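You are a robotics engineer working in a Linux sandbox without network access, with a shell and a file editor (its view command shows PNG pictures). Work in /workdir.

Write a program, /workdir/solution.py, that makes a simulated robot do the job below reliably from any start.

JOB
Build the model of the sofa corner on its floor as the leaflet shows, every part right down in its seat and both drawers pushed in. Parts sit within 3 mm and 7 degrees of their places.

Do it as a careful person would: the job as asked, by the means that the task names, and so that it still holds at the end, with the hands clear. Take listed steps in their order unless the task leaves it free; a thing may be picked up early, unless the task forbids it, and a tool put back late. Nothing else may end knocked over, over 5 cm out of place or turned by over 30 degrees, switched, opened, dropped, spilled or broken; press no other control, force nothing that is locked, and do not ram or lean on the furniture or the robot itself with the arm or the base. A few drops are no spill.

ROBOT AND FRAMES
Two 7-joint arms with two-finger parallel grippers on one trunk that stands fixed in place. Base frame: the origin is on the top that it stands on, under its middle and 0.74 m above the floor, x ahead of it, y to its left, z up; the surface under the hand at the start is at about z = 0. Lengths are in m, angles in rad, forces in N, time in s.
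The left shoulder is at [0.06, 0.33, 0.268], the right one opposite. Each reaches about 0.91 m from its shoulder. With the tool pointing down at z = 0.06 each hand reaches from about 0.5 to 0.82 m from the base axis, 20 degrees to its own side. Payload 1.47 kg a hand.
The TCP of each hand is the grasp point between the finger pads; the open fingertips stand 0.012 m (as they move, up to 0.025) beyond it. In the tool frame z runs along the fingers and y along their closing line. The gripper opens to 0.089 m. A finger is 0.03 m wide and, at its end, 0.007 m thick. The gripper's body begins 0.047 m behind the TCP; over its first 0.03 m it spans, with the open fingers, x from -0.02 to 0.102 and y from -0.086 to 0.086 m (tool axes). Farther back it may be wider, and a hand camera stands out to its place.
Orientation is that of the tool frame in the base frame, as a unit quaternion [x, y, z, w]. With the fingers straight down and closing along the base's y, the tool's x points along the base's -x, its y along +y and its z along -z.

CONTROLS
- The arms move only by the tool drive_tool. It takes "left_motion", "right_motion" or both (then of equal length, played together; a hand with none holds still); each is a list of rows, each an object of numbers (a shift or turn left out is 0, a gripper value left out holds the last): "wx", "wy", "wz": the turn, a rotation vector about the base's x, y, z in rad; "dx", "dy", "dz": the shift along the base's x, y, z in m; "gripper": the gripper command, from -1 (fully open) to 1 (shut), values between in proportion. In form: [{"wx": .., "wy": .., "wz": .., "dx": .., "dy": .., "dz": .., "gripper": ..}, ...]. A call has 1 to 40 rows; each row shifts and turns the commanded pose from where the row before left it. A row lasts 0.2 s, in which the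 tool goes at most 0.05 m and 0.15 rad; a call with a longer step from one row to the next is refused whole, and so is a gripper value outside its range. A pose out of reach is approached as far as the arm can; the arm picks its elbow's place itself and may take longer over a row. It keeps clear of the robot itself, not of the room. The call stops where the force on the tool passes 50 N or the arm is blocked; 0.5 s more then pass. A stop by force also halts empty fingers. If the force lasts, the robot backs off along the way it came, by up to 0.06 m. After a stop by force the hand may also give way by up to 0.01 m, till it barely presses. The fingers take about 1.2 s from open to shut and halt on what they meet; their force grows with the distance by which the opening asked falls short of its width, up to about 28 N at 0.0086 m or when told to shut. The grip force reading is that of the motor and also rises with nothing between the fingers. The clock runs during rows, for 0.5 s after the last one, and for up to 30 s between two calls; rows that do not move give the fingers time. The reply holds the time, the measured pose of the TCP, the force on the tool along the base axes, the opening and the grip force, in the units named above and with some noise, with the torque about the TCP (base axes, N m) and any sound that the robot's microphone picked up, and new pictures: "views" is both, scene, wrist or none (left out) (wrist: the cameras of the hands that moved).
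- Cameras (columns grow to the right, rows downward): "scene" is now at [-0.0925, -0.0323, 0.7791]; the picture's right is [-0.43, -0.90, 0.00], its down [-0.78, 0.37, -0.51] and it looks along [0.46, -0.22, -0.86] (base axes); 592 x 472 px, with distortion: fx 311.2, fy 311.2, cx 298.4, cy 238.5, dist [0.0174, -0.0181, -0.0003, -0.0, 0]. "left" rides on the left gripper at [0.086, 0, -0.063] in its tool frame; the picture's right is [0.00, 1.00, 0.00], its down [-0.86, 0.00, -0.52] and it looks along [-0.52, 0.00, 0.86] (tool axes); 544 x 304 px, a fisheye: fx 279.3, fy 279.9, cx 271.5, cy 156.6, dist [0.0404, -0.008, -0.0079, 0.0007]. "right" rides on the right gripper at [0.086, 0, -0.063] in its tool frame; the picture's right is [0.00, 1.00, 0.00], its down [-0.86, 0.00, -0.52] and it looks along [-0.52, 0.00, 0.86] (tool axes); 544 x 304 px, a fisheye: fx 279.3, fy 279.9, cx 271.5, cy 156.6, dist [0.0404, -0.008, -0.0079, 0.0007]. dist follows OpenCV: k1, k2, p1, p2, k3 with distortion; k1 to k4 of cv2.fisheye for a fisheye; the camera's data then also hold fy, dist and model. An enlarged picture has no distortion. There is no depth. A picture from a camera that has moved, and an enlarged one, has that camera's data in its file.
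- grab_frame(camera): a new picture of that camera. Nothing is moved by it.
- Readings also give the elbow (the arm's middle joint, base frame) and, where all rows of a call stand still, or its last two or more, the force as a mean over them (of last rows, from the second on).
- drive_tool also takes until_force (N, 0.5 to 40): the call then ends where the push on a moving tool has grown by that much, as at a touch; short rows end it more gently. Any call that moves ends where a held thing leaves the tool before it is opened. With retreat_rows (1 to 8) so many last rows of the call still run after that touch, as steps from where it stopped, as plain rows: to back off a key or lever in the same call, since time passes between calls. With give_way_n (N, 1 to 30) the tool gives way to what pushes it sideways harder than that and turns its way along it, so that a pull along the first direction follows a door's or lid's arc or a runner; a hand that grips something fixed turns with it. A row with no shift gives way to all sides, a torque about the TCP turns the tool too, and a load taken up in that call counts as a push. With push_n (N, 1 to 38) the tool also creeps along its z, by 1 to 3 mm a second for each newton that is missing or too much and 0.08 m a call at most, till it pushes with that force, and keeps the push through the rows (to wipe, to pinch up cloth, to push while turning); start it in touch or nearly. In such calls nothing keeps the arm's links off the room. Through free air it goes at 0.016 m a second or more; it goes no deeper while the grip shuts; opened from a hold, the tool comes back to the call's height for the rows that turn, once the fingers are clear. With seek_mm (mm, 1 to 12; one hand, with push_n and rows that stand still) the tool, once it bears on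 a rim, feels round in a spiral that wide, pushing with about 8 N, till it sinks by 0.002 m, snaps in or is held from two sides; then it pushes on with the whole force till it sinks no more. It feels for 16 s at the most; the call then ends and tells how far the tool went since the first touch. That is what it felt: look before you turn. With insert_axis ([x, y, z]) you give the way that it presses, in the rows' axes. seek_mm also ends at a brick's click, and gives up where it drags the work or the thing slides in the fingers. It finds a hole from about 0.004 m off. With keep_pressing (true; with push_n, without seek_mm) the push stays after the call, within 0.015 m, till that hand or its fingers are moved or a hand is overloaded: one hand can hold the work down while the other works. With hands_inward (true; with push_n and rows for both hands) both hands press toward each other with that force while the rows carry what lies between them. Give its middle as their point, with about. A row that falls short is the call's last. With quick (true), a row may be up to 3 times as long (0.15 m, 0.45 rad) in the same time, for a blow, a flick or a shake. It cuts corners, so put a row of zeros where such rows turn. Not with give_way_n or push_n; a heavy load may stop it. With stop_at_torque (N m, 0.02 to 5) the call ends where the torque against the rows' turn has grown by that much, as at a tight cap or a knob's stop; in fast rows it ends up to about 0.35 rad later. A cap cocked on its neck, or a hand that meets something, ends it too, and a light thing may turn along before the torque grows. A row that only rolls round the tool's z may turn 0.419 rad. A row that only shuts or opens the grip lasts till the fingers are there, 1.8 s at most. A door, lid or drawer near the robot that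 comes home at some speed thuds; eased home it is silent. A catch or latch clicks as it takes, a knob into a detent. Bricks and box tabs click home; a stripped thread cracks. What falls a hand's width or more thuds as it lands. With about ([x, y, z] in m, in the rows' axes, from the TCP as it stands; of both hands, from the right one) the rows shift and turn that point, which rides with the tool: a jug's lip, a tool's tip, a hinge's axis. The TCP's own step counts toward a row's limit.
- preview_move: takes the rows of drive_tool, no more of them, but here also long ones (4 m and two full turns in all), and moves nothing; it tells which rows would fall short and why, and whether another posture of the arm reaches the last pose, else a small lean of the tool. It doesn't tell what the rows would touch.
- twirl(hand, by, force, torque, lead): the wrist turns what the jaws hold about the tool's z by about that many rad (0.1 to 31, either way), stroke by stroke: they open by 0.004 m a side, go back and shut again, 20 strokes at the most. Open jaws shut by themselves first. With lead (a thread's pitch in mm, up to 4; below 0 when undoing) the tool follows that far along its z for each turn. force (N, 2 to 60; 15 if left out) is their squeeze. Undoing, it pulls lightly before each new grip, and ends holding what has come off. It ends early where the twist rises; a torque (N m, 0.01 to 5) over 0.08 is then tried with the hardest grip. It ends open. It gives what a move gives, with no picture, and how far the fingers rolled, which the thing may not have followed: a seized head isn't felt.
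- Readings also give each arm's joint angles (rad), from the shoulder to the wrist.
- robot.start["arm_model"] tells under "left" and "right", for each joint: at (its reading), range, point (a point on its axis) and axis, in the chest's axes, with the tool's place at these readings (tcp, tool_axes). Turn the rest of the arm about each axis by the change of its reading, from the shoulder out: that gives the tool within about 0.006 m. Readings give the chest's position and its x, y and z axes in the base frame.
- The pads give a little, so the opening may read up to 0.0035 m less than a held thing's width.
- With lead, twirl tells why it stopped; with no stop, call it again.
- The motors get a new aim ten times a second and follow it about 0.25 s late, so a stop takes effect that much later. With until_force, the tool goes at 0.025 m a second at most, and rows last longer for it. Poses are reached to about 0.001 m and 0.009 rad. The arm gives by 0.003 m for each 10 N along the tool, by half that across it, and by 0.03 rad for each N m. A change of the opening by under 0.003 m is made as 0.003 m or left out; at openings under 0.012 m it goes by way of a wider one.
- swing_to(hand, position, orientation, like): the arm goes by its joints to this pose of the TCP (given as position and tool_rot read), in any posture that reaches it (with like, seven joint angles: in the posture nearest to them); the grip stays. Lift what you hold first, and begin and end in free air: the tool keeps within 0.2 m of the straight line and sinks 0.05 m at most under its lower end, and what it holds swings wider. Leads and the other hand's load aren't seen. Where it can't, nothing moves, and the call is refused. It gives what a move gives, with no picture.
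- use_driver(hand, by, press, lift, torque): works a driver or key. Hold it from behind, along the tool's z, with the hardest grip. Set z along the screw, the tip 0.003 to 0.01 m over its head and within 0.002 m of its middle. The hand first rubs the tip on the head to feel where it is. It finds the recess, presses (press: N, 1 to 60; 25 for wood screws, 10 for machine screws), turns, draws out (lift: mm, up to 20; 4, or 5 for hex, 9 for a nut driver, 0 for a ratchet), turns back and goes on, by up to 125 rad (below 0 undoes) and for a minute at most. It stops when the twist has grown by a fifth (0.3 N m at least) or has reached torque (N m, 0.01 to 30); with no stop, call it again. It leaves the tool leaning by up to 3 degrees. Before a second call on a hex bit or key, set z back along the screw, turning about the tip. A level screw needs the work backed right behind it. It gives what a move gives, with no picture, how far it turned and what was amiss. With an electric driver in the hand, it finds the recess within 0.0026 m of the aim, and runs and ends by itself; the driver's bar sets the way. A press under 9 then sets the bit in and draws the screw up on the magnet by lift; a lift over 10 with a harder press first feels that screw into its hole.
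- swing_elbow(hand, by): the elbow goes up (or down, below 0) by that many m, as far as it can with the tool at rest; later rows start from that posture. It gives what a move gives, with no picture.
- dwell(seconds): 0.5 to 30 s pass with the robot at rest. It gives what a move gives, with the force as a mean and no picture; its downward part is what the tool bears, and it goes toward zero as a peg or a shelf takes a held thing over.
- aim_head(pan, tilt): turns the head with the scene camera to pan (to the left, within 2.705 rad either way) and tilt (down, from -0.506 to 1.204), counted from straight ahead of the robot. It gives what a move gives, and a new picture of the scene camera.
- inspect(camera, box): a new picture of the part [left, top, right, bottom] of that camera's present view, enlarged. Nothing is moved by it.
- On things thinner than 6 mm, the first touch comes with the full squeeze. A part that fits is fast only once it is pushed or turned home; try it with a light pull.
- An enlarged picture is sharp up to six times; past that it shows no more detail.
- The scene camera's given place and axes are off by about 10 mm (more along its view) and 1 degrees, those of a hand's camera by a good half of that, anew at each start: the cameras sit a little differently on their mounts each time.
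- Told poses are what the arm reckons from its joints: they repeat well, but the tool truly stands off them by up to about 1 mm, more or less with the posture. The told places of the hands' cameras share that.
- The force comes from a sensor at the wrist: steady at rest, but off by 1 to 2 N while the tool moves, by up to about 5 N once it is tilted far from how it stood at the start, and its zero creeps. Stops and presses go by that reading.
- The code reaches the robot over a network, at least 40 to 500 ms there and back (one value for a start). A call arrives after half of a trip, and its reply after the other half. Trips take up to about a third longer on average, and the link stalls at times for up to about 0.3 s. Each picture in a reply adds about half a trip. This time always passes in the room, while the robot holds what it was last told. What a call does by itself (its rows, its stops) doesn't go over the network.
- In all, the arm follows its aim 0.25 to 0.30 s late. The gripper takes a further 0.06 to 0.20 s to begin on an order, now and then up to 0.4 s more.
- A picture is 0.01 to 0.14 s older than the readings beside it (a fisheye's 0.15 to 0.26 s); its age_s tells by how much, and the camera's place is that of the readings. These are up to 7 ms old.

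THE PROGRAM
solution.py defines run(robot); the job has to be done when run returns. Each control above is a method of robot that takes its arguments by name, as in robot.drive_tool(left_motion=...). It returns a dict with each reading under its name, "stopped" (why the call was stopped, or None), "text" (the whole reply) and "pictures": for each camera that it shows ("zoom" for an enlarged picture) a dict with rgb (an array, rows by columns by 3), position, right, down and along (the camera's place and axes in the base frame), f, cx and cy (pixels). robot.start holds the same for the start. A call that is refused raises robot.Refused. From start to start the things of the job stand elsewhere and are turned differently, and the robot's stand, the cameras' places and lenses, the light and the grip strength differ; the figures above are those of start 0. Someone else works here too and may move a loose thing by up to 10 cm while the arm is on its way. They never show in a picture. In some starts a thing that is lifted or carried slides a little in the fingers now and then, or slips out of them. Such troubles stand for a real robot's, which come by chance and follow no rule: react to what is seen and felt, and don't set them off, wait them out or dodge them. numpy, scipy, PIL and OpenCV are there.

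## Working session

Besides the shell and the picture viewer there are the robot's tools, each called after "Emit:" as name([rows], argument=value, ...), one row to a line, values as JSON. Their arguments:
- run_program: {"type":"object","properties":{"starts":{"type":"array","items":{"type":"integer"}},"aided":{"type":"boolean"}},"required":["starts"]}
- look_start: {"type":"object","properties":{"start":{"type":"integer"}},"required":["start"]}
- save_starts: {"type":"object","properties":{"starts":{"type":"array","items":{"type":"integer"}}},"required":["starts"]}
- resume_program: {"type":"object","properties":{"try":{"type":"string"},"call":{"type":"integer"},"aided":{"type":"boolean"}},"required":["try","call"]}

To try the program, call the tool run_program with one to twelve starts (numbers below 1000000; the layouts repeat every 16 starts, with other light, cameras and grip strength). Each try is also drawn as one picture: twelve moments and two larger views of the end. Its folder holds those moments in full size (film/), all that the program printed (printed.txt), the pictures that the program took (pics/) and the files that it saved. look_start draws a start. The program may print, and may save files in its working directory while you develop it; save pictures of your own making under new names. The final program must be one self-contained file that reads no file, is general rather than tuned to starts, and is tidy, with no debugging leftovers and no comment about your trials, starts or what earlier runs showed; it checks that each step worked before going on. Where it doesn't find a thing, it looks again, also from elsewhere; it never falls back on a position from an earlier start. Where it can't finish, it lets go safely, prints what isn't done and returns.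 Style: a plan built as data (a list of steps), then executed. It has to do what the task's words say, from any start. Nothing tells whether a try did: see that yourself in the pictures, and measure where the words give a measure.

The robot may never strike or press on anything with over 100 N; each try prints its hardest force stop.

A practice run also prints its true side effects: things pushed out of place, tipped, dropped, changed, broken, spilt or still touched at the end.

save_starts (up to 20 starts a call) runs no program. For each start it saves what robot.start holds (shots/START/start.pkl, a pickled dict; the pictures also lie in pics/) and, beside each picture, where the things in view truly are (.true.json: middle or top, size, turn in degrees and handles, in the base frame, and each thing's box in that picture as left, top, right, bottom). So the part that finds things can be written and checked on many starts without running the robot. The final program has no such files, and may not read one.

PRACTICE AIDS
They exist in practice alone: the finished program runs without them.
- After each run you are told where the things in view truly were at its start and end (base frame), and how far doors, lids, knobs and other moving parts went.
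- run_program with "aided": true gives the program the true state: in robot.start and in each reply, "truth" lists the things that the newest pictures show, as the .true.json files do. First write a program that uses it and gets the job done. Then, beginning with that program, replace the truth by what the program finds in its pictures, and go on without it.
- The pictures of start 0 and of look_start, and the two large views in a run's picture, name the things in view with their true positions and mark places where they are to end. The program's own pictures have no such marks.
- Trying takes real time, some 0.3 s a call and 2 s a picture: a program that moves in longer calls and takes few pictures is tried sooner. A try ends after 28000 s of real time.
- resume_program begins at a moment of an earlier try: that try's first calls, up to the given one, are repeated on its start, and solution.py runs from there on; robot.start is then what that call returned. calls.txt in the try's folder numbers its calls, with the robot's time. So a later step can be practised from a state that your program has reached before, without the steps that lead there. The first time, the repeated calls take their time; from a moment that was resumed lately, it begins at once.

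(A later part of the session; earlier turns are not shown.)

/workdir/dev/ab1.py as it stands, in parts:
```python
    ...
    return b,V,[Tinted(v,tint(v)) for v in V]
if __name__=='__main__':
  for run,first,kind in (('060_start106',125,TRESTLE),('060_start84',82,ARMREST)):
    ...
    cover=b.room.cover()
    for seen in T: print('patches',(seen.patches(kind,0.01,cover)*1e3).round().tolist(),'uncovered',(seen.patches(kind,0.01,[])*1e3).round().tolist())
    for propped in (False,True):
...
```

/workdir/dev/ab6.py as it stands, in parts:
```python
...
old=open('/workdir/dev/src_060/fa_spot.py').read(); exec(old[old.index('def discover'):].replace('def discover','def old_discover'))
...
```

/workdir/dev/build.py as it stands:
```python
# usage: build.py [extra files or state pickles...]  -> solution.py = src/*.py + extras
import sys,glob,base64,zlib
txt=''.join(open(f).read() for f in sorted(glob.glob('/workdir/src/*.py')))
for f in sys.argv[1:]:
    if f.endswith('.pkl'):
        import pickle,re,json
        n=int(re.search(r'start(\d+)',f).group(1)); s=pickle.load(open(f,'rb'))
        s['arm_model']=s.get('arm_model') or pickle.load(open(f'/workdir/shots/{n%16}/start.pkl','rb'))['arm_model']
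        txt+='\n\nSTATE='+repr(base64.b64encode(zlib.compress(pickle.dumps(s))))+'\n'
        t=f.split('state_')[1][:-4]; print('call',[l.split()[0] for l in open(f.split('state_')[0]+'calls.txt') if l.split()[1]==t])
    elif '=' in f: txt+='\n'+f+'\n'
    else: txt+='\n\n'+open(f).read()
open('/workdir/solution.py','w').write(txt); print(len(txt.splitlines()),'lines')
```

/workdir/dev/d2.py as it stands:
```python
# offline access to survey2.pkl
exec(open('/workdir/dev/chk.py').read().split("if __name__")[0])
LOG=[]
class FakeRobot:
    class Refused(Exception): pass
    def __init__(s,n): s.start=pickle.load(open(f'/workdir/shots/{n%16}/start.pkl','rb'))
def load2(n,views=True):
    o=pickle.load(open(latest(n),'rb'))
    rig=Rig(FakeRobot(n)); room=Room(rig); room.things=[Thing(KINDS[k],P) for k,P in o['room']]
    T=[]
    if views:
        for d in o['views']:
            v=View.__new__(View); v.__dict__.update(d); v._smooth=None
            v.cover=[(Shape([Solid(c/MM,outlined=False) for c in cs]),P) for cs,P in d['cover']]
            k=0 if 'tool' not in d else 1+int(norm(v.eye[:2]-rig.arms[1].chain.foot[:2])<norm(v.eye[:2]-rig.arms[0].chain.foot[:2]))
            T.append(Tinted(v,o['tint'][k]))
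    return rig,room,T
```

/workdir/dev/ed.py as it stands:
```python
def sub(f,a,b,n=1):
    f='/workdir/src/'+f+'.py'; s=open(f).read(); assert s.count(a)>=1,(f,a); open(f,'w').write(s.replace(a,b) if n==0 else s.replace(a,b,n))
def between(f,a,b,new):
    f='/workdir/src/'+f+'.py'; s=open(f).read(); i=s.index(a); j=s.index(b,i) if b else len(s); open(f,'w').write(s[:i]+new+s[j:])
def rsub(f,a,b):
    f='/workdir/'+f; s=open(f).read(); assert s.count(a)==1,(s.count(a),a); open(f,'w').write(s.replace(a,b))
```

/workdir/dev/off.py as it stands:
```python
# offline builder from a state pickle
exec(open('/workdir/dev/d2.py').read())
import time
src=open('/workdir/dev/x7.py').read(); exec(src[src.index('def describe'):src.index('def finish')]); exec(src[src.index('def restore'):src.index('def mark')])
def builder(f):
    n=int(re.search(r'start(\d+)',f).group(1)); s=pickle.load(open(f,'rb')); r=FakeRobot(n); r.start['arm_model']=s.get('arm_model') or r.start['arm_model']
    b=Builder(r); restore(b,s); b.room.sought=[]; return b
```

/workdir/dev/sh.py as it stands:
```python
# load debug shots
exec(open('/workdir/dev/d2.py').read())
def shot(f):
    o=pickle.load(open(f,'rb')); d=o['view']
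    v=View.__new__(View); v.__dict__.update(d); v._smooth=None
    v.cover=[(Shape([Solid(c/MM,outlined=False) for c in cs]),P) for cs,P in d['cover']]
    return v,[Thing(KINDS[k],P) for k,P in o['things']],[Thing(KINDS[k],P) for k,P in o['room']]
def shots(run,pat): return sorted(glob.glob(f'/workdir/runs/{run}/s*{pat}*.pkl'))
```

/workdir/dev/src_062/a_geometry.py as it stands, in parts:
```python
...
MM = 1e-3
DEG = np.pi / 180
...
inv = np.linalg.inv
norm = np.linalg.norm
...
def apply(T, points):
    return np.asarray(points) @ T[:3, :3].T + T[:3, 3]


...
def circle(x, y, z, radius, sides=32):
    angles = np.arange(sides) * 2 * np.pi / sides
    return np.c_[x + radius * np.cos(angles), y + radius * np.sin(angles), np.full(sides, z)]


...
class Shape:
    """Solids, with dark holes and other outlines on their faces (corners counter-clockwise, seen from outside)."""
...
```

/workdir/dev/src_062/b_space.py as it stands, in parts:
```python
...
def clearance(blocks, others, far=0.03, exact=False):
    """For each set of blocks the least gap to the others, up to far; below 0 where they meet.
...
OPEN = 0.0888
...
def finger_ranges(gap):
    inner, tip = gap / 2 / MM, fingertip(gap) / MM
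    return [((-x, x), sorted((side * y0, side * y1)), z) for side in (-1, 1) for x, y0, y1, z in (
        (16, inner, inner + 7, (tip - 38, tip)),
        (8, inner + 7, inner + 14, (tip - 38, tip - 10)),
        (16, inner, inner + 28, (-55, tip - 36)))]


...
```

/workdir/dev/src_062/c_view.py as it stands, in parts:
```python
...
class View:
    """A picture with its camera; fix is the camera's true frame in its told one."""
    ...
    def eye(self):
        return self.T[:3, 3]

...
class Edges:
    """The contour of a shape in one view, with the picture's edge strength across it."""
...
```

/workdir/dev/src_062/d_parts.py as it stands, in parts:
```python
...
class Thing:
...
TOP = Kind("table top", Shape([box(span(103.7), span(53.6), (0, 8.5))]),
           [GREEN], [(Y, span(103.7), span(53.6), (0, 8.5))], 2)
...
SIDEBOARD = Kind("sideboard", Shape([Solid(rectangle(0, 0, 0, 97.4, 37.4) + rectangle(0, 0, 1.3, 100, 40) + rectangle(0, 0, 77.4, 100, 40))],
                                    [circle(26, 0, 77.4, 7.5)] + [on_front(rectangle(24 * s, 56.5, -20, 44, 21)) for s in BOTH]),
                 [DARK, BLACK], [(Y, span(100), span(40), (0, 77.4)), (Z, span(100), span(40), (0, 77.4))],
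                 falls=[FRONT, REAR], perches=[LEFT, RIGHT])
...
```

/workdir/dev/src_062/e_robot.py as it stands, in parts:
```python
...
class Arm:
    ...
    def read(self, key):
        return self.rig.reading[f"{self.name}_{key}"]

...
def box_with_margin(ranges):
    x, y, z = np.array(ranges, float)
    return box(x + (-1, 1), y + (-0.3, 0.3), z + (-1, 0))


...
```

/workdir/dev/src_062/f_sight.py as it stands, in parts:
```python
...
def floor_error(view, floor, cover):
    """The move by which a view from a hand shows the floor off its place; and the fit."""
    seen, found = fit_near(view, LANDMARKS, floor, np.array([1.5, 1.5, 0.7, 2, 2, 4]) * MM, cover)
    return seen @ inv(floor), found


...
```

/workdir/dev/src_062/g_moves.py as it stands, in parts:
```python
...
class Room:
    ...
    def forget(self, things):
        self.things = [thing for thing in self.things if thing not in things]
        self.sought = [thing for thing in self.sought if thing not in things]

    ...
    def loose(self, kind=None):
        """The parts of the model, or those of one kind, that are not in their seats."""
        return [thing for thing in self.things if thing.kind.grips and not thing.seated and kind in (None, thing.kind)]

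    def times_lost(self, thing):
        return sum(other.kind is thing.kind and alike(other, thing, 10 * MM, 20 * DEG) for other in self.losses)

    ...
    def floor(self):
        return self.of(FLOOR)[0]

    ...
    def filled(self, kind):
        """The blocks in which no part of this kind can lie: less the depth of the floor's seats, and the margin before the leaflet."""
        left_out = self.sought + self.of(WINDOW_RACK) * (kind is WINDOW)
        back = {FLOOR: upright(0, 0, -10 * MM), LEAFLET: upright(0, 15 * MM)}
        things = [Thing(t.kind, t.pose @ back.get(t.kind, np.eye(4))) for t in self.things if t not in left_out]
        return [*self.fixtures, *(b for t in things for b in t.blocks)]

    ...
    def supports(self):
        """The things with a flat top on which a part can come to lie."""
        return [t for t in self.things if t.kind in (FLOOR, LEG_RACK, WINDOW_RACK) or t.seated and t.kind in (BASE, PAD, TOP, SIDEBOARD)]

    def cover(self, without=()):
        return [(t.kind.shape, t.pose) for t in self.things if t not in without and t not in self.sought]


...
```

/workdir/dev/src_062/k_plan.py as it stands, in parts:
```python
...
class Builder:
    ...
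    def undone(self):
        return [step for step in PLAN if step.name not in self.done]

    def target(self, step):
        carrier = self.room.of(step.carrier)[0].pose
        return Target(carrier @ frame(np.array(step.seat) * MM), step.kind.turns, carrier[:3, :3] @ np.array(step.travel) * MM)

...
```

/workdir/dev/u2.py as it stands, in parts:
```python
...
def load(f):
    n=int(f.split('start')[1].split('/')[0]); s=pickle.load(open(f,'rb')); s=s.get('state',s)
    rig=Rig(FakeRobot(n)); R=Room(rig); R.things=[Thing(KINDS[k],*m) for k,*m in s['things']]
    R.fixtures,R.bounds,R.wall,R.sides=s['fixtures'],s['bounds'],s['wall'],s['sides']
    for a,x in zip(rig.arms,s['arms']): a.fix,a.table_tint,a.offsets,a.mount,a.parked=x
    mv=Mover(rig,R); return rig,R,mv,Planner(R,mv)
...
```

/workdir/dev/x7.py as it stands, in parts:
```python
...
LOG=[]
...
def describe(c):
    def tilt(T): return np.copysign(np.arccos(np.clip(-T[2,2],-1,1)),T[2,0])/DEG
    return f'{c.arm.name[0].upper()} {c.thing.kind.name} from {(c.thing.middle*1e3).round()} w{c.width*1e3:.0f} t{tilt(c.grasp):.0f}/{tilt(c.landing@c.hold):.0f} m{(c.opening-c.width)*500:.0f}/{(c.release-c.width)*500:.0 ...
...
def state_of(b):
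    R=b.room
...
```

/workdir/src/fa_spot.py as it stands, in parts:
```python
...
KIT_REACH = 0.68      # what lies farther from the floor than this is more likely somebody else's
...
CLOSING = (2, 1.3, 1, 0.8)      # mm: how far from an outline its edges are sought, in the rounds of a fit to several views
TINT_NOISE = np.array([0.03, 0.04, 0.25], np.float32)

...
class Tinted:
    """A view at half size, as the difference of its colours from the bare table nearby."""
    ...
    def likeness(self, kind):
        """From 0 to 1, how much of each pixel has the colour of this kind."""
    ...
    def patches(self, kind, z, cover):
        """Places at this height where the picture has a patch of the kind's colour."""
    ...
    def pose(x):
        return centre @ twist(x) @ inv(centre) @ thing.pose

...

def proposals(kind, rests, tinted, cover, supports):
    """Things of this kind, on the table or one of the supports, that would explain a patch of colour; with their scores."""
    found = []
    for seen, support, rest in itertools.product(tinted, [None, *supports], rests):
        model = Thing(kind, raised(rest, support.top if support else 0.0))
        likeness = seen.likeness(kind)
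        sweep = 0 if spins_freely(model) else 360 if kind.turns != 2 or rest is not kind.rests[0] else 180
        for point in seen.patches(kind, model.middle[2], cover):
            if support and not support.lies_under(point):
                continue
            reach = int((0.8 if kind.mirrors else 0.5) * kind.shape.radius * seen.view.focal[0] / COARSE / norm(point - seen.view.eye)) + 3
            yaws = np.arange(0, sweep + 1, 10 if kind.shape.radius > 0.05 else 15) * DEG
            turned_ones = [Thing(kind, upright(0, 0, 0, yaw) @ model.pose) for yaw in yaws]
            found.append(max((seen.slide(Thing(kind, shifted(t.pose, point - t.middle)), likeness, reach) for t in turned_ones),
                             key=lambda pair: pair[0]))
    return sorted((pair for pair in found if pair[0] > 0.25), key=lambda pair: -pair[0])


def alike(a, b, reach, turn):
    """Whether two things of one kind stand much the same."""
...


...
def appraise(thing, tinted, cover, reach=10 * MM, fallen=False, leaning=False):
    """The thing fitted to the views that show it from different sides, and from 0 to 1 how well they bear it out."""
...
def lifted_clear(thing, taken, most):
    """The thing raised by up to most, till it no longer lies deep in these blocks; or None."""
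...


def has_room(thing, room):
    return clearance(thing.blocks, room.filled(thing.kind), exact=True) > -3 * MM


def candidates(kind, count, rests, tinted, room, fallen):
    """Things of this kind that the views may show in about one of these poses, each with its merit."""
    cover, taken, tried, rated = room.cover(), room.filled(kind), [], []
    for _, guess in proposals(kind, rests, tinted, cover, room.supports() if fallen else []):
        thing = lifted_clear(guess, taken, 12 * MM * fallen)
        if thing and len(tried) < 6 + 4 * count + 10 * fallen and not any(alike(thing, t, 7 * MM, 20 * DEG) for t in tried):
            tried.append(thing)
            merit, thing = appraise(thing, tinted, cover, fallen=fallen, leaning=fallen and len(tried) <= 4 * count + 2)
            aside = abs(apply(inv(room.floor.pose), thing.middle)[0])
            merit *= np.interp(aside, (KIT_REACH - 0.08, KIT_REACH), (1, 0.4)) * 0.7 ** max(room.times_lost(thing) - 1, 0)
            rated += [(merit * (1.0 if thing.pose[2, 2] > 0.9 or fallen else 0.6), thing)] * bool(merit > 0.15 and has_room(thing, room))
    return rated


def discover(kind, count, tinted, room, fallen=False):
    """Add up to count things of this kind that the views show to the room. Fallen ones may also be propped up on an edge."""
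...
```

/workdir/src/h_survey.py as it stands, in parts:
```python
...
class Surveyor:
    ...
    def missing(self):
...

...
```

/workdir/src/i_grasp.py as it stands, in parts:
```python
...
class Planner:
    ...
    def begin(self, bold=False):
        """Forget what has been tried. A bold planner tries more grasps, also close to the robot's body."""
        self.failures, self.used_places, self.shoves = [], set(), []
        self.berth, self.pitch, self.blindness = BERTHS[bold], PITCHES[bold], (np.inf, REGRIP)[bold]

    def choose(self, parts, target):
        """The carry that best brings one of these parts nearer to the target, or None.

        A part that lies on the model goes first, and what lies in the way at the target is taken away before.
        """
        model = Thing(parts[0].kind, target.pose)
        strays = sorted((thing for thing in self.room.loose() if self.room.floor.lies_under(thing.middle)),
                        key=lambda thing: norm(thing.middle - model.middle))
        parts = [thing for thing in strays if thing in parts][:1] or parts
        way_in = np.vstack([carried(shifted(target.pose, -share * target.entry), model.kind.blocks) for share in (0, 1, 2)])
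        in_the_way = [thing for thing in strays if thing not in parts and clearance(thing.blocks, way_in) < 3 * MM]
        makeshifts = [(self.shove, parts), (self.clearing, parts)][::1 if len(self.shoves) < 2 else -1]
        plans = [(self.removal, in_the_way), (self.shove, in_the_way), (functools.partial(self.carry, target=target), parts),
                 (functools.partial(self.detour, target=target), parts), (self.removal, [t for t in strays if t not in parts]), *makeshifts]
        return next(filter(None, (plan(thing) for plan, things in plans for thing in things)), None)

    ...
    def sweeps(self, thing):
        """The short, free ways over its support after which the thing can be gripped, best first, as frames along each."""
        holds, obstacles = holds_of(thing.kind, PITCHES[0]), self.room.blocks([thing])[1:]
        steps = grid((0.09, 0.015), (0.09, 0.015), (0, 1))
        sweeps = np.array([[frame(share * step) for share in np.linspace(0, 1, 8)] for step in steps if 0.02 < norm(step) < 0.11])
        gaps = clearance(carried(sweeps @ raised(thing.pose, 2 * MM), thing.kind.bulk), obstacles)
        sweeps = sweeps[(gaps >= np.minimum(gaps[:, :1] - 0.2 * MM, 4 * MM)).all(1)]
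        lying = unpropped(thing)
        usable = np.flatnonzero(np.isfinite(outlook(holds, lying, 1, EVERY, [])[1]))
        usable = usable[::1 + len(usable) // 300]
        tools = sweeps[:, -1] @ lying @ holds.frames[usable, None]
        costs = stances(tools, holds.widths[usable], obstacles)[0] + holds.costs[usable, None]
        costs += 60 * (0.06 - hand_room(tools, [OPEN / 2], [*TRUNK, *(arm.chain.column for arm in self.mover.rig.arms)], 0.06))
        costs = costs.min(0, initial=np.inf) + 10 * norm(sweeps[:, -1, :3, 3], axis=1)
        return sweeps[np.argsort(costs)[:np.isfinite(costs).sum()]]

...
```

```bash
cd /workdir; python - <<'E'
exec(open('/workdir/dev/ed.py').read())
sub('i_grasp','''        """Forget what has been tried. A bold planner tries more grasps, also close to the robot's body."""
        self.failures, self.used_places, self.shoves = [], set(), []
''','''        """Forget what has been tried. A bold planner tries more grasps, also close to the robot's body, and then makeshifts."""
        self.failures, self.used_places, self.shoves, self.bold = [], set(), [], bold
''')
sub('i_grasp','''[::1 if len(self.shoves) < 2 else -1]''','''[::1 if len(self.shoves) < 2 else -1] * self.bold''')
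E
sed -n 29,60p dev/x7.py; grep -n "== table top" runs/064_start94/log.txt; grep -n "== sideboard" runs/064_start99/log.txt; cat > dev/ac4.py <<'E'
import re,sys,json
exec(open('/workdir/dev/off.py').read()); exec(open('/workdir/dev/sh.py').read().split("read())\n")[1])
def case(state,run,nums,kind,side):
    b=builder(state); b.room.forget(b.room.loose(kind)[:1] if len(b.room.loose(kind))==1 else [])
    arm=b.rig.arms[side]; T=[]
    for n in nums:
        p=json.load(open(f'/workdir/runs/{run}/pics/{n}_zoom.json')); p['rgb']=cv2.imread(f'/workdir/runs/{run}/pics/{n}_zoom.png')[...,::-1].copy()
        view=View({**p,'position':np.array(p['position'])-np.mean(arm.offsets,0)},arm.fix); view.tool=view.told@inv(arm.mount)
        view.cover=[(Shape([box_with_margin(r) for r in finger_ranges(OPEN)]),view.tool)]
        view.bounds[1,1]=np.clip(view.centre[1]+0.68*view.focal[1],0,view.size[1]-1)
        error,found=floor_error(view,b.room.floor.pose,b.room.cover([b.room.floor]))
        if found.seen>0.15 and found.match>0.75: view.T=inv(error)@view.T
        T.append(Tinted(view,arm.table_tint))
    return b,T
def draw(T,things,name):
    ims=[]
    for s in T:
        im=s.view.rgb[...,::-1].copy()
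        for t,c in zip(things,[(0,0,255),(255,0,0),(0,255,0),(255,0,255)]):
            for p in Edges(s.view,t.kind.shape,inv(s.view.T)@t.pose,0.001).pixels: cv2.circle(im,tuple(map(int,np.round(p))),1,c,-1)
        like=cv2.resize(cv2.cvtColor(np.uint8(255*s.likeness(things[0].kind)),cv2.COLOR_GRAY2BGR),im.shape[1::-1])
        ims.append(np.vstack([im[::-1,::-1],like[::-1,::-1]]))
    cv2.imwrite(name,cv2.resize(np.hstack(ims),None,fx=0.8,fy=0.8))
E
```

```text
def state_of(b):
    R=b.room
    return dict(things=[(t.kind.name,t.pose,t.seated,t.doubt,t.fallen) for t in R.things],fixtures=R.fixtures,bounds=R.bounds,wall=R.wall,sides=R.sides,
        done={n:R.things.index(t) for n,t in b.done.items() if t in R.things},lost=[R.things.index(t) for t in R.sought if t in R.things],
        arms=[(a.fix,a.table_tint,a.offsets[:40],a.mount,a.parked) for a in b.rig.arms],centres=[a.centres for a in b.rig.arms],head=(b.rig.head_fix,b.rig.table_tint),time=b.rig.reading['time_s'],truth=TRUTH[0],arm_model=b.rig.robot.start['arm_model'])
def restore(b,s):
    kinds={k.name:k for k in list(globals().values()) if isinstance(k,Kind)}; R=b.room
    R.things[:]=[Thing(kinds[k],*more) for k,*more in s['things']]
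    R.fixtures,R.bounds,R.wall,R.sides=s['fixtures'],s['bounds'],s['wall'],s['sides']
    b.done={n:R.things[i] for n,i in s['done'].items()}; R.sought=[R.things[i] for i in s['lost']]
    for a,x in zip(b.rig.arms,s['arms']): a.fix,a.table_tint,a.offsets,a.mount,a.parked=x
    b.rig.head_fix,b.rig.table_tint=s['head']
    for a,x in zip(b.rig.arms,s.get('centres',())): a.centres=x
def mark(b,step):
    BUILDER[0]=b; t=b.rig.reading['time_s']
    say('==',step.name,'t',t,clock())
    if b.worker.carry is None: pickle.dump(state_of(b),open(f'state_{t:.1f}.pkl','wb'))
_call=Rig.call
def call(self,control,**a):
    r=_call(self,control,**a)
    if r.get('truth'): TRUTH[0]=r['truth']
    return r
Rig.call=call
_ready=Builder.get_ready
def get_ready(self):
    BUILDER[0]=self
    if 'STATE' in globals(): restore(self,pickle.loads(zlib.decompress(base64.b64decode(STATE))))
    else: _ready(self)
Builder.get_ready=get_ready
class Proxy:
    def __init__(s,robot):
        s.r=robot; s.start=dict(robot.start); s.start['arm_model']=pickle.loads(zlib.decompress(base64.b64decode(STATE)))['arm_model']
193:== table top t 938.50 502
199:== sideboard t 1015.80 502
205:== sideboard t 1034.20 510
207:== sideboard t 1060.00 531
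209:== sideboard t 1110.30 557
211:== sideboard t 1147.60 575
213:== sideboard t 1191.10 603
215:== sideboard t 1305.90 674
221:== sideboard t 1366.60 701
```

```bash
cd /workdir; python dev/build.py dev/x7.py; sed -n 199,222p runs/064_start99/log.txt | cut -c1-180; cat > dev/ac5.py <<'E'
exec(open('/workdir/dev/ac4.py').read())
CASES={'94':('/workdir/runs/064_start94/state_938.5.pkl','063_start94',(529,535,541),TOP,1),'99':('/workdir/runs/064_start99/state_1015.8.pkl','063_start99',(599,605,612),SIDEBOARD,1)}
if __name__=='__main__':
  for key in sys.argv[1:]:
    b,T=case(*CASES[key]); kind=CASES[key][3]; cover=b.room.cover()
    print(key,b.surveyor.missing())
    for seen in T: print('patches',(seen.patches(kind,0.02,cover)*1e3).round().tolist(),'uncovered',(seen.patches(kind,0.02,[])*1e3).round().tolist())
    best=[]
    for rests in (kind.rests,kind.leans):
        P=proposals(kind,rests,T,cover,b.room.supports()); print('proposals',len(P))
        for s,t in P[:8]:
            lt=lifted_clear(t,b.room.filled(kind),12*MM)
            m,a=appraise(lt or t,T,cover,fallen=True,leaning=True)
            print('  ',round(s,2),(t.middle*1e3).round(),t.pose[2,:3].round(2),round(clearance(t.blocks,b.room.filled(kind),exact=True)*1e3),lt is not None,'->',round(m,2),(a.middle*1e3).round(),a.pose[2,:3].round(2),getattr(a,'info',None),round(clearance(a.blocks,b.room.filled(kind),exact=True)*1e3))
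            best.append((m,a))
    t0=time.time(); found=discover(kind,1,T,b.room,True); print('found',[(t.middle*1e3).round() for t in found],time.time()-t0)
    draw(T,[max(best,key=lambda p:p[0])[1]] if best else [Thing(kind,np.eye(4))],f'/workdir/pics/case{key}.png')
E
python dev/ac5.py 94 99
```

```text
2833 lines
== sideboard t 1015.80 502
seat R sideboard from [ 585. -373.   39.] w40 t0/0 m9/9 h[0, 0, 59] so22 to [ 365.76 -171.97   20.  ] [0. 0. 1.]
look sideboard [ 0.67 -0.18  0.  ] -0.06 0.88 1.00
grip 40.00 40.00 [-0.78 -0.1   0.06  0.74  0.43  0.02] 0.02 0.88 0.73
slip 0.00 stopped in row 5 (right hand): the held thing left the tool; the commanded pose is now the measured one [ 586.18 -372.89  147.91]
TROUBLE the sideboard slipped out of the fingers
== sideboard t 1034.20 510
found sideboard [ 643.45 -367.     20.  ] [ 0. -1. -0.] -83.65 ([0.5, 0.5, 0.45], 0.94)
== sideboard t 1060.00 531
shove R sideboard from [ 643. -367.   20.] w0 t-0/-0 m0/0 h[0, -20, 39] so0 to [ 574.99 -371.28   20.  ] [ 0. -1. -0.]
== sideboard t 1110.30 557
found sideboard [ 618.28 -367.58   20.  ] [ 0. -1.  0.] -84.81 ([0.53, 0.46], 0.96)
== sideboard t 1147.60 575
shove R sideboard from [ 618. -368.   20.] w0 t-0/-0 m0/0 h[0, -20, 39] so0 to [ 564.74 -386.08   20.  ] [ 0. -1.  0.]
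== sideboard t 1191.10 603
found sideboard [ 606.56 -381.25   20.  ] [ 0. -1. -0.] -84.88 ([0.52, 0.48, 0.39, 0.6, 0.53], 0.92)
== sideboard t 1305.90 674
set down R sideboard from [ 607. -381.   20.] w77 t30/-60 m6/6 h[32, 7, 39] so14 to [ 211.3 -360.    50. ] [1. 0. 0.]
look sideboard [-0.05  0.31  0.  ] -0.01 0.97 1.00
grip 78.00 77.40 [ 0.57 -0.29  0.22 -1.32 -2.2   2.21] 0.01 0.94 0.83
held sideboard [ 0.01  0.01  0.02 -0.4   0.12 -2.2 ] 0.92
set down [ 0.71  0.08  0.17  0.34 -2.81  0.36]
== sideboard t 1366.60 701
doubt sideboard 0.70 -0.08 False
94 {Kind(name='table top', shape=<__main__.Shape object at 0x7f6503148350>, colours=[(-0.32, -0.06, 0.0)], grips=[(1, (-51.85, 51.85), (-26.8, 26.8), (0, 8.5))], turns=2, falls=(), perches=(), mirrors=False, seated_shape=<__main__.Shape object at 0x7f6503148350>): 1}
patches [] uncovered [[312.0, -297.0, 20.0], [316.0, -219.0, 20.0], [561.0, -357.0, 20.0]]
patches [] uncovered [[268.0, -301.0, 20.0], [280.0, -259.0, 20.0], [277.0, -210.0, 20.0]]
patches [] uncovered [[305.0, -243.0, 20.0], [293.0, -317.0, 20.0], [230.0, -489.0, 20.0]]
proposals 7
   0.59 [ 287. -273.   34.] [0. 0. 1.] -6 True -> 0.39 [ 294. -261.   43.] [0.01 0.3  0.95] ([0.66, 0.64, 0.75], 0.68) -3
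   0.58 [ 290. -283.   34.] [0. 0. 1.] -6 True -> 0.19 [ 296. -277.   38.] [0.16 0.28 0.95] ([0.55, 0.45, 0.3], 0.55) -4
   0.53 [ 309. -259.   34.] [0. 0. 1.] -8 True -> 0.21 [ 306. -262.   34.] [0. 0. 1.] ([0.58, 0.24], 0.6) -8
   0.48 [ 298. -263.   34.] [0. 0. 1.] -8 True -> 0.25 [ 291. -261.   38.] [0.   0.01 1.  ] ([0.5, 0.48, 0.67], 0.58) -6
   0.47 [ 272. -261.   34.] [0. 0. 1.] -6 True -> 0.03 [ 263. -260.   34.] [0. 0. 1.] ([-0.12, -0.15, 0.13], 0.44) -6
   0.46 [ 279. -266.   34.] [0. 0. 1.] -6 True -> 0.24 [ 291. -261.   38.] [0.   0.01 1.  ] ([0.5, 0.47, 0.67], 0.57) -6
   0.45 [ 276. -248.   34.] [0. 0. 1.] -6 True -> 0.02 [ 266. -252.   34.] [0. 0. 1.] ([-0.14, -0.2, 0.13], 0.39) -6
proposals 70
   0.63 [ 292. -264.   52.] [ 0.   -0.71  0.71] 1 True -> 0.78 [ 296. -261.   46.] [-0.   -0.46  0.89] ([0.8, 0.78, 0.77], 0.97) -3
   0.63 [ 292. -264.   52.] [ 0.   -0.71 -0.71] 1 True -> 0.78 [ 296. -261.   46.] [ 0.   -0.46 -0.89] ([0.8, 0.78, 0.77], 0.97) -3
   0.62 [ 291. -261.   40.] [-0.71  0.    0.71] -20 True -> 0.0 [ 291. -261.   52.] [-0.71  0.    0.71] None -8
   0.62 [ 291. -261.   40.] [-0.71  0.   -0.71] -20 True -> 0.0 [ 291. -261.   52.] [-0.71  0.   -0.71] None -8
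   0.59 [ 280. -283.   70.] [-0.71  0.    0.71] -3 True -> 0.07 [ 284. -284.   70.] [-0.71  0.    0.71] ([0.29, 0.19, 0.3], 0.41) -7
   0.59 [ 280. -283.   70.] [-0.71  0.   -0.71] -3 True -> 0.07 [ 284. -284.   70.] [-0.71  0.   -0.71] ([0.28, 0.18, 0.3], 0.42) -7
   0.58 [ 281. -246.   86.] [-0.71  0.71  0.  ] 3 True -> 0.02 [ 288. -235.   86.] [-0.71  0.71  0.  ] ([-0.03, 0.08, -0.25], 0.38) 4
   0.58 [ 281. -246.   86.] [-0.71 -0.71  0.  ] 3 True -> 0.03 [ 288. -246.   86.] [-0.71 -0.71  0.  ] ([-0.01, 0.12, -0.25], 0.44) 8
found [array([ 296., -261.,   46.])] 14.385011911392212
99 {Kind(name='sideboard', shape=<__main__.Shape object at 0x7f65035feb70>, colours=[(-0.05, -0.22, -0.9), (0.0, -0.07, -1.3)], grips=[(1, (-50.0, 50.0), (-20.0, 20.0), (0, 77.4)), (2, (-50.0, 50.0), (-20.0, 20.0), (0, 77.4))], turns=1, falls=[(0, -1, 0), (0, 1, 0)], perches=[(-1, 0, 0), (1, 0, 0)], mirrors=False, seated_shape=<__main__.Shape object at 0x7f65035feb70>): 1}
patches [[732.0, -463.0, 20.0], [563.0, -356.0, 20.0]] uncovered [[732.0, -463.0, 20.0], [563.0, -356.0, 20.0]]
patches [[541.0, -324.0, 20.0]] uncovered [[541.0, -324.0, 20.0]]
patches [[563.0, -368.0, 20.0], [480.0, -530.0, 20.0]] uncovered [[636.0, -219.0, 20.0], [563.0, -368.0, 20.0], [480.0, -530.0, 20.0]]
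proposals 15
   0.43 [ 548. -331.   20.] [0. 1. 0.] -19 False -> 0.57 [ 542. -345.   28.] [-0.    0.97  0.23] ([0.33, 0.48, 0.58], 0.93) -5
   0.43 [ 548. -331.   20.] [ 0. -1.  0.] -19 False -> 0.57 [ 542. -345.   28.] [-0.    0.97  0.23] ([0.33, 0.48, 0.58], 0.93) -5
   0.39 [ 545. -354.   39.] [0. 0. 1.] 0 True -> 0.09 [ 548. -349.   39.] [-0.  0. -1.] ([0.15, 0.36, 0.19], 0.48) 0
   0.39 [ 542. -335.   20.] [0. 1. 0.] -10 False -> 0.1 [ 533. -346.   20.] [-0.  1. -0.] ([0.16, 0.27, 0.35], 0.5) -15
   0.39 [ 542. -335.   20.] [ 0. -1.  0.] -10 False -> 0.11 [ 529. -330.   20.] [ 0.  1. -0.] ([0.2, 0.35, 0.26], 0.5) -16
   0.39 [ 534. -370.   50.] [1. 0. 0.] 0 True -> 0.06 [ 527. -363.   50.] [ 1.  0. -0.] ([0.14, 0.31, 0.08], 0.43) 0
   0.39 [ 534. -370.   50.] [-1.  0.  0.] 0 True -> 0.05 [ 521. -367.   50.] [ 1.  0. -0.] ([0.17, 0.27, 0.03], 0.43) -3
   0.38 [ 556. -319.   50.] [1. 0. 0.] -11 False -> 0.03 [ 550. -318.   50.] [-1. -0.  0.] ([0.03, 0.01, 0.33], 0.38) -13
proposals 36
   0.53 [ 546. -343.   42.] [ 0.    0.71 -0.71] -8 True -> 0.18 [ 551. -345.   46.] [ 0.    0.71 -0.71] ([0.29, 0.37, 0.51], 0.56) -6
   0.53 [ 546. -343.   42.] [ 0.   -0.71 -0.71] -8 True -> 0.17 [ 551. -345.   46.] [-0.    0.71 -0.71] ([0.29, 0.34, 0.51], 0.55) -6
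   0.53 [ 547. -342.   41.] [0.   0.71 0.71] -8 True -> 0.18 [ 551. -345.   45.] [-0.    0.71 -0.71] ([0.28, 0.38, 0.51], 0.56) -6
   0.53 [ 547. -342.   41.] [ 0.   -0.71  0.71] -8 True -> 0.18 [ 551. -345.   45.] [ 0.    0.71 -0.71] ([0.28, 0.37, 0.51], 0.56) -6
   0.51 [ 546. -336.   49.] [ 0.71 -0.71  0.  ] -9 True -> 0.07 [ 540. -326.   53.] [-0.71  0.71  0.  ] ([0.14, 0.18, 0.46], 0.41) -11
   0.51 [ 546. -336.   49.] [-0.71  0.71  0.  ] -9 True -> 0.08 [ 539. -327.   53.] [-0.71  0.71  0.  ] ([0.14, 0.2, 0.47], 0.44) -11
   0.51 [ 546. -336.   49.] [0.71 0.71 0.  ] -9 True -> 0.09 [ 536. -331.   53.] [-0.71  0.71 -0.  ] ([0.17, 0.21, 0.39], 0.46) -9
   0.51 [ 546. -336.   49.] [-0.71 -0.71  0.  ] -9 True -> 0.08 [ 536. -331.   53.] [-0.71  0.71 -0.  ] ([0.15, 0.21, 0.41], 0.45) -9
found [] 21.493330240249634
```

```bash
cd /workdir; cat dev/ab6.py; python - <<'E'
exec(open('/workdir/dev/ed.py').read())
s=open('/workdir/src/fa_spot.py').read()
i=s.index('def has_room(thing, room):')
s=s[:i]+'''def has_room(thing, room, overlap):
    return clearance(thing.blocks, room.filled(thing.kind), exact=True) > -overlap


def candidates(kind, count, rests, tinted, room, fallen, wedged=False):
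    """Things of this kind that the views may show in about one of these poses, each with its merit.

    A wedged one is also sought where there seems to be no room for it.
    """
    cover, taken, tried, rated = room.cover(), room.filled(kind), [], []
    for _, guess in proposals(kind, rests, tinted, cover, room.supports() if fallen else []):
        thing = lifted_clear(guess, taken, 12 * MM * fallen) or (wedged and len(tried) < 4 and guess)
        if thing and len(tried) < 6 + 4 * count + 10 * fallen and not any(alike(thing, t, 7 * MM, 20 * DEG) for t in tried):
            tried.append(thing)
            merit, thing = appraise(thing, tinted, cover, fallen=fallen, leaning=fallen and len(tried) <= 4 * count + 2)
            aside = abs(apply(inv(room.floor.pose), thing.middle)[0])
            merit *= np.interp(aside, (KIT_REACH - 0.08, KIT_REACH), (1, 0.4)) * 0.7 ** max(room.times_lost(thing) - 1, 0)
            rated += [(merit * (1.0 if thing.pose[2, 2] > 0.9 or fallen else 0.6), thing)] * bool(merit > 0.15)
    return rated


def discover(kind, count, tinted, room, fallen=False):
    """Add up to count things of this kind that the views show to the room. Fallen ones may also be propped up or wedged in."""
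    def fits_in(merit, thing):
        return has_room(thing, room, WEDGED if fallen and merit > 0.4 else TOUCHING)

    rated = candidates(kind, count, kind.rests if fallen else kind.rests[:1 + len(kind.falls)], tinted, room, fallen)
    for rests in (kind.leans, kind.rests) * fallen:
        if not any(merit > 0.55 and fits_in(merit, thing) for merit, thing in rated):
            rated += [(merit, thing) for merit, thing in candidates(kind, count, rests, tinted, room, True, True) if merit > 0.35]
    found = []
    LOG.append((kind, rated))
    for merit, thing in sorted(rated, key=lambda pair: -pair[0]):
        if len(found) < count and fits_in(merit, thing):
            found.append(thing)
            room.things.append(thing)
    return found
'''
open('/workdir/src/fa_spot.py','w').write(s)
sub('fa_spot','''TINT_NOISE =''','''TOUCHING, WEDGED = 3 * MM, 9 * MM       # how deep a part may seem to lie in others: any, and a fallen one that is plain to see
TINT_NOISE =''')
E
grep -n "has_room" src/*.py
```

```text
# regression of discover on stored close views: old (dev/src_060) against new
import sys,os
exec(open('/workdir/dev/ab1.py').read().split("if __name__")[0])
part,parts=int(sys.argv[1]),int(sys.argv[2])
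old=open('/workdir/dev/src_060/fa_spot.py').read(); exec(old[old.index('def discover'):].replace('def discover','def old_discover'))
groups=[]
for run in sorted(glob.glob('/workdir/runs/0[3-6]*_start*')):
    fs=sorted(glob.glob(run+'/s*_again*.pkl')); ns=[int(re.search(r'/s(\d+)_',f).group(1)) for f in fs]
    k=0; seen=collections.Counter()
    while k<len(fs):
        j=k
        while j+1<len(fs) and ns[j+1]==ns[j]+1: j+=1
        name=re.search(r'_again([a-z]*)_',fs[k]).group(1); seen[name]+=1
        if j-k==2 and seen[name]<=2 and name: groups.append((os.path.basename(run),ns[k],name))
        k=j+1
print(len(groups),'groups',flush=True)
names={k.replace(' ',''):v for k,v in KINDS.items()}
rng=np.random.default_rng(0); order=rng.permutation(len(groups))
T0=time.time()
for g in order[part::parts]:
    if time.time()-T0>float(sys.argv[3]): break
    run,first,name=groups[g]; kind=names[name]
    try: b,V,T=group(run,first,3,kind)
    except Exception as e: continue
    last=[t for t in b.room.things[-3:] if t.kind is kind and not t.seated]
    b.room.forget(last[-1:])
    if kind not in b.surveyor.missing(): continue
    res=[]
    for fn in (old_discover,discover):
        t0=time.time(); found=fn(kind,1,T,b.room,True); b.room.forget(found)
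        res.append((found[0],[m for m,t in LOG[-1][1] if t is found[0]][0],time.time()-t0) if found else (None,0,time.time()-t0))
    (a,ma,ta),(c,mc,tc)=res
    same=(a is None and c is None) or (a is not None and c is not None and norm(a.middle-c.middle)<0.003 and abs(a.pose[2,:3]@c.pose[2,:3])>0.98)
    d=lambda t:None if t is None else ((t.middle*1e3).round().astype(int).tolist(),t.pose[2,:3].round(2).tolist(),t.info)
    print('same' if same else 'DIFF',run,first,name,f'{ma:.2f} {mc:.2f} {ta:.0f}s {tc:.0f}s',*(() if same else (d(a),d(c))),flush=True)
src/fa_spot.py:253:def has_room(thing, room, overlap):
src/fa_spot.py:277:        return has_room(thing, room, WEDGED if fallen and merit > 0.4 else TOUCHING)
```

```bash
cd /workdir; python - <<'E'
exec(open('/workdir/dev/ed.py').read())
sub('fa_spot','''def candidates(kind, count, rests, tinted, room, fallen, wedged=False):
    """Things of this kind that the views may show in about one of these poses, each with its merit.

    A wedged one is also sought where there seems to be no room for it.
    """''','''def candidates(kind, count, rests, tinted, room, fallen):
    """Things of this kind that the views may show in about one of these poses, each with its merit.

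    For a fallen one, the best guesses are followed up even where there seems to be no room.
    """''')
sub('fa_spot','''(wedged and len(tried) < 4 and guess)''','''(fallen and len(tried) < 3 and guess)''')
sub('fa_spot','''    for rests in (kind.leans, kind.rests) * fallen:
        if not any(merit > 0.55 and fits_in(merit, thing) for merit, thing in rated):
            rated += [(merit, thing) for merit, thing in candidates(kind, count, rests, tinted, room, True, True) if merit > 0.35]
''','''    if fallen and not any(merit > 0.55 and fits_in(merit, thing) for merit, thing in rated):
        rated += [(merit, thing) for merit, thing in candidates(kind, count, kind.leans, tinted, room, fallen) if merit > 0.35]
''')
sub('fa_spot','''def has_room(thing, room, overlap):
    return clearance(thing.blocks, room.filled(thing.kind), exact=True) > -overlap


''','')
sub('fa_spot','''        return has_room(thing, room, WEDGED if fallen and merit > 0.4 else TOUCHING)''','''        return clearance(thing.blocks, room.filled(kind), exact=True) > -(WEDGED if fallen and merit > 0.4 else TOUCHING)''')
s=open('dev/ab6.py').read()
s=s.replace("old=open('/workdir/dev/src_060/fa_spot.py').read(); exec(old[old.index('def discover'):].replace('def discover','def old_discover'))","old=open('/workdir/dev/src_062/fa_spot.py').read(); exec(old[old.index('def has_room'):].replace('def discover','def old_discover').replace('candidates(','old_candidates('))")
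open('dev/ab6.py','w').write(s)
E
python dev/build.py dev/x7.py; cat > dev/ac6.py <<'E'
KEYS=__import__('sys').argv[1:]; __import__('sys').argv[1:]=[]
exec(open('/workdir/dev/ac5.py').read())
for key in KEYS:
    b,T=case(*CASES[key]); kind=CASES[key][3]
    t0=time.time(); found=discover(kind,1,T,b.room,True); print(key,'found',[((t.middle*1e3).round(),t.pose[2,:3].round(2),t.info) for t in found],time.time()-t0)
    pickle.dump(state_of(b),open(f'/workdir/dev/case_start{key}.pkl','wb'))
    P=b.planner; step=b.undone[0]; t=found[0]
    for bold in (False,True,True,True):
        if bold!=P.bold: P.begin(bold)
        t0=time.time(); c=P.choose([t],b.target(step)); print(' bold',bold,c and c.purpose,c and describe(c),c and ((c.landing-t.pose)[:3,3]*1e3).round(),round(time.time()-t0,1))
    S=P.sweeps(t); print(' sweeps',len(S),[(s[-1,:2,3]*1e3).round().tolist() for s in S[:12]])
E
sed -i 's/^if __name__==.__main__.:/if True:/' dev/ac5.py; sed -i 's/truth=TRUTH\[0\]/truth=globals().get("TRUTH",[None])[0]/' dev/x7.py; sed -i "s/exec(src\[src.index('def restore'):src.index('def mark')\])/exec(src[src.index('def state_of'):src.index('def mark')])/" dev/off.py; (python dev/ac6.py 94 > dev/o94.txt 2>&1 &) ; python dev/ac6.py 99; sleep 5; cat dev/o94.txt
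```

```text
2836 lines
99 found [(array([ 542., -345.,   28.]), array([-0.  ,  0.97,  0.23]), ([0.33, 0.48, 0.58], 0.93))] 10.654587507247925
 bold False set down R sideboard from [ 542. -345.   28.] w77 t-20/-15 m6/6 h[0, 0, 39] so14 [-106.  627.    1.] 17.6
 bold True set down R sideboard from [ 542. -345.   28.] w77 t-20/-15 m6/6 h[0, 0, 39] so14 [-106.  627.    1.] 42.2
 bold True set down R sideboard from [ 542. -345.   28.] w77 t-24/-20 m6/6 h[1, 4, 39] so14 [-385. -115.    1.] 37.3
 bold True set down R sideboard from [ 542. -345.   28.] w77 t-20/-15 m6/6 h[0, 0, 39] so14 [-286.  -33.    1.] 36.9
 sweeps 38 [[15.0, -15.0], [15.0, -30.0], [30.0, -15.0], [30.0, -30.0], [45.0, -15.0], [15.0, -45.0], [30.0, -45.0], [45.0, -30.0], [15.0, -60.0], [60.0, -15.0], [45.0, -45.0], [60.0, -30.0]]
94 found [(array([ 296., -261.,   46.]), array([-0.  , -0.46,  0.89]), ([0.8, 0.78, 0.77], 0.97))] 16.612638473510742
 bold False None None None 2.6
 bold True shove R table top from [ 296. -261.   46.] w0 t20/20 m0/0 h[0, -23, 15] so0 [-15. -75.   0.] 7.8
 bold True None None None 7.7
 bold True None None None 6.9
 sweeps 1 [[-15.0, -75.0]]
```

```bash
cd /workdir; python - <<'E'
exec(open('/workdir/dev/ed.py').read())
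sub('i_grasp','''        sweeps = sweeps[(gaps >= np.minimum(gaps[:, :1] - 0.2 * MM, 4 * MM)).all(1)]
''','''        scraping = np.clip(np.minimum(gaps[:, :1], 4 * MM) - gaps, 0, None).max(1)
        sweeps, scraping = sweeps[scraping < 3 * MM], scraping[scraping < 3 * MM]
''')
sub('i_grasp','''+ 10 * norm(sweeps[:, -1, :3, 3], axis=1)''','''+ 10 * norm(sweeps[:, -1, :3, 3], axis=1) + scraping / MM''')
sub('i_grasp','''"""The short, free ways over its support''','''"""The short, nearly free ways over its support''')
E
python dev/build.py dev/x7.py; python dev/ac6.py 94; sed -n 60,80p dev/x7.py; cat dev/build.py; awk '$1>=478 && $1<=500' runs/063_start94/calls.txt | tr '\n' ';'; echo; awk '$1>=545 && $1<=575' runs/063_start99/calls.txt | tr '\n' ';'
```

```text
2837 lines
94 found [(array([ 296., -261.,   46.]), array([-0.  , -0.46,  0.89]), ([0.8, 0.78, 0.77], 0.97))] 13.299117088317871
 bold False None None None 2.3
 bold True shove R table top from [ 296. -261.   46.] w0 t20/20 m0/0 h[0, -23, 15] so0 [-15. -75.   0.] 7.4
 bold True shove R table top from [ 296. -261.   46.] w0 t20/20 m0/0 h[0, -23, 15] so0 [-15. -60.   0.] 6.5
 bold True shove R table top from [ 296. -261.   46.] w0 t20/20 m0/0 h[0, -23, 15] so0 [-15. -90.   0.] 6.5
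 sweeps 6 [[-15.0, -75.0], [-15.0, -60.0], [-15.0, -90.0], [-30.0, -90.0], [-15.0, -45.0], [-30.0, -75.0]]
        s.r=robot; s.start=dict(robot.start); s.start['arm_model']=pickle.loads(zlib.decompress(base64.b64decode(STATE)))['arm_model']
        s.start['pictures']={c:robot.grab_frame(camera=c)['pictures'][c] for c in ('scene','left','right')}
        s.start.update({k:v for k,v in robot.dwell(seconds=0.5).items() if k!='pictures'})
    def __getattr__(s,n): return getattr(s.r,n)
_init=Builder.__init__
Builder.__init__=lambda self,robot:_init(self,Proxy(robot) if 'STATE' in globals() else robot)
# usage: build.py [extra files or state pickles...]  -> solution.py = src/*.py + extras
import sys,glob,base64,zlib
txt=''.join(open(f).read() for f in sorted(glob.glob('/workdir/src/*.py')))
for f in sys.argv[1:]:
    if f.endswith('.pkl'):
        import pickle,re,json
        n=int(re.search(r'start(\d+)',f).group(1)); s=pickle.load(open(f,'rb'))
        s['arm_model']=s.get('arm_model') or pickle.load(open(f'/workdir/shots/{n%16}/start.pkl','rb'))['arm_model']
        txt+='\n\nSTATE='+repr(base64.b64encode(zlib.compress(pickle.dumps(s))))+'\n'
        t=f.split('state_')[1][:-4]; print('call',[l.split()[0] for l in open(f.split('state_')[0]+'calls.txt') if l.split()[1]==t])
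    elif '=' in f: txt+='\n'+f+'\n'
    else: txt+='\n\n'+open(f).read()
open('/workdir/solution.py','w').write(txt); print(len(txt.splitlines()),'lines')
478 764.3 s drive_tool;479 767.2 s swing_to;480 767.4 s preview_move;481 776.1 s drive_tool;482 780.4 s drive_tool;483 780.5 s inspect;484 781.0 s preview_move;485 784.2 s drive_tool;486 787.3 s swing_to;487 787.5 s preview_move;488 790.3 s drive_tool;489 790.5 s inspect;490 791.0 s preview_move;491 793.8 s drive_tool;492 796.7 s swing_to;493 796.9 s preview_move;494 799.8 s drive_tool;495 799.9 s inspect;496 830.0 s preview_move;497 832.9 s drive_tool;498 836.7 s swing_to;499 838.8 s aim_head;500 839.0 s inspect;
545 967.6 s preview_move;546 970.3 s drive_tool;547 970.7 s inspect;548 971.3 s preview_move;549 973.1 s drive_tool;550 975.4 s swing_to;551 975.8 s preview_move;552 978.3 s drive_tool;553 978.6 s inspect;554 979.2 s preview_move;555 980.7 s drive_tool;556 986.3 s swing_to;557 986.7 s preview_move;558 989.2 s drive_tool;559 989.6 s inspect;560 1020.0 s preview_move;561 1021.5 s drive_tool;562 1025.0 s swing_to;563 1027.4 s aim_head;564 1027.9 s inspect;565 1028.5 s inspect;566 1029.1 s inspect;567 1029.6 s inspect;568 1032.2 s aim_head;569 1032.7 s inspect;570 1033.3 s inspect;571 1033.8 s inspect;572 1034.3 s inspect;573 1039.1 s swing_to;574 1039.5 s preview_move;575 1041.0 s drive_tool;
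```

```bash
cd /workdir; sed -i "s/^        t=f.split('state_')\(.*\)$/        if 'state_' in f: t=f.split('state_')\1/" dev/build.py; python - <<'E'
import pickle
for k in ('94','99'):
    f=f'/workdir/dev/case_start{k}.pkl'; s=pickle.load(open(f,'rb')); s['lost']=[len(s['things'])-1]; print(s['things'][-1][0],[a[4] for a in s['arms']])
    s['arms']=[(*a[:4],False) for a in s['arms']]; pickle.dump(s,open(f,'wb'))
E
cat dev/x13.py; python dev/build.py dev/x7.py dev/x13.py COUNT=13 dev/case_start94.pkl
```

```text
table top [True, False]
sideboard [True, False]
# do only the first COUNT undone steps, then stop
def build(b):
    b.get_ready()
    for _ in range(COUNT):
        if not b.undone: break
        step=b.undone[0]; b.planner.begin()
        while b.undone[:1]==[step]: b.attempt(step)
Builder.build=build
2852 lines
```

Emit:
resume_program(try="063_start94", call=483)

```text
start 94: the program ran to its end; ended at 6489 s after 3125 calls; force stops 0; side effects: none; picture: runs/065_start94/film.png
truly, at the start (base frame, m): model sofa leg middle [0.478, -0.164, 0.02], turned -134.0 degrees; model sofa leg middle [0.24, 0.171, 0.02], turned -30.0 degrees; model sofa leg middle [0.016, -0.125, 0.02], turned -117.0 degrees; model sofa leg middle [0.117, 0.175, 0.02], turned -114.0 degrees; model sofa base middle [0.319, 0.091, 0.012], turned 95.0 degrees; model seat pad middle [0.164, 0.239, 0.007], turned -59.0 degrees; model armrest middle [0.386, 0.189, 0.016], turned 178.0 degrees; model seat pad middle [0.108, 0.075, 0.007], turned 175.0 degrees; model armrest middle [0.481, -0.099, 0.016], turned -157.0 degrees; model sofa back middle [0.465, 0.111, 0.025], turned 5.0 degrees; model table trestle middle [0.151, -0.412, 0.025], turned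 -103.0 degrees; model table trestle middle [0.31, -0.543, 0.025], turned -91.0 degrees; model table top middle [0.121, -0.626, 0.005], turned -47.0 degrees; model lamp stand middle [0.38, -0.482, 0.056], turned -46.0 degrees; model lampshade middle [0.288, -0.783, 0.014], turned -41.0 degrees; model sideboard middle [0.335, -0.593, 0.039], turned -6.0 degrees
truly, at the end (base frame, m): model sofa leg middle [0.324, -0.286, 0.039], turned -165.0 degrees; model sofa leg middle [0.324, -0.154, 0.039], turned -75.0 degrees; model sofa base middle [0.34, -0.22, 0.064], turned -90.0 degrees; model seat pad middle [0.331, -0.252, 0.075], turned 90.0 degrees; model armrest middle [0.331, -0.295, 0.084], turned 90.0 degrees; model seat pad middle [0.331, -0.188, 0.075], turned 90.0 degrees; model armrest middle [0.331, -0.145, 0.084], turned -90.0 degrees; model sofa back middle [0.361, -0.22, 0.093], turned -90.0 degrees; model table trestle middle [0.245, -0.251, 0.045], turned 90.0 degrees; model table trestle middle [0.246, -0.188, 0.045], turned -90.0 degrees; model table top middle [0.295, -0.267, 0.035], turned 67.0 degrees; model lamp stand middle [0.38, -0.482, 0.056], turned -46.0 degrees; model lampshade middle [0.288, -0.783, 0.014], turned -41.0 degrees; model sideboard middle [0.335, -0.593, 0.039], turned -6.0 degrees; model drawer middle [0.553, -0.513, 0.01], turned 14.0 degrees; model drawer middle [0.393, -0.678, 0.01], turned -56.0 degrees
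table top: the table top can't be taken as it was seen.
table top: the table top can't be taken as it was seen.
right armrest: it needs a closer look.
left armrest: it needs a closer look.
sofa back: it needs a closer look.
left seat pad: it needs a closer look.
left seat pad: the pad is not where it was seen.
right seat pad: it needs a closer look.
sofa base: it needs a closer look.
sofa base: the armrest could not be reached without a touch.
front right leg: it needs a closer look.
front left leg: it needs a closer look.
rear right leg: it needs a closer look.
rear left leg: it needs a closer look.
rear left leg: the table top could not be reached without a touch.
rear left leg: the armrest is not where it was seen.
rear left leg: the leg is not where it was seen.
rear left leg: the table top could not be reached without a touch.
rear left leg: the base is not where it was seen.
rear left leg: the base is not where it was seen.
rear left leg: the base is not where it was seen.
rear left leg: the back is not where it was seen.
Stopped: the rear left leg could not be put in its seat.
14303 s
Not done: rear left leg, rear right leg, sofa base, left seat pad, right seat pad, sofa back, left armrest, right armrest, table top, lamp stand, lampshade, sideboard, vase, left drawer, right drawer, window.
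```

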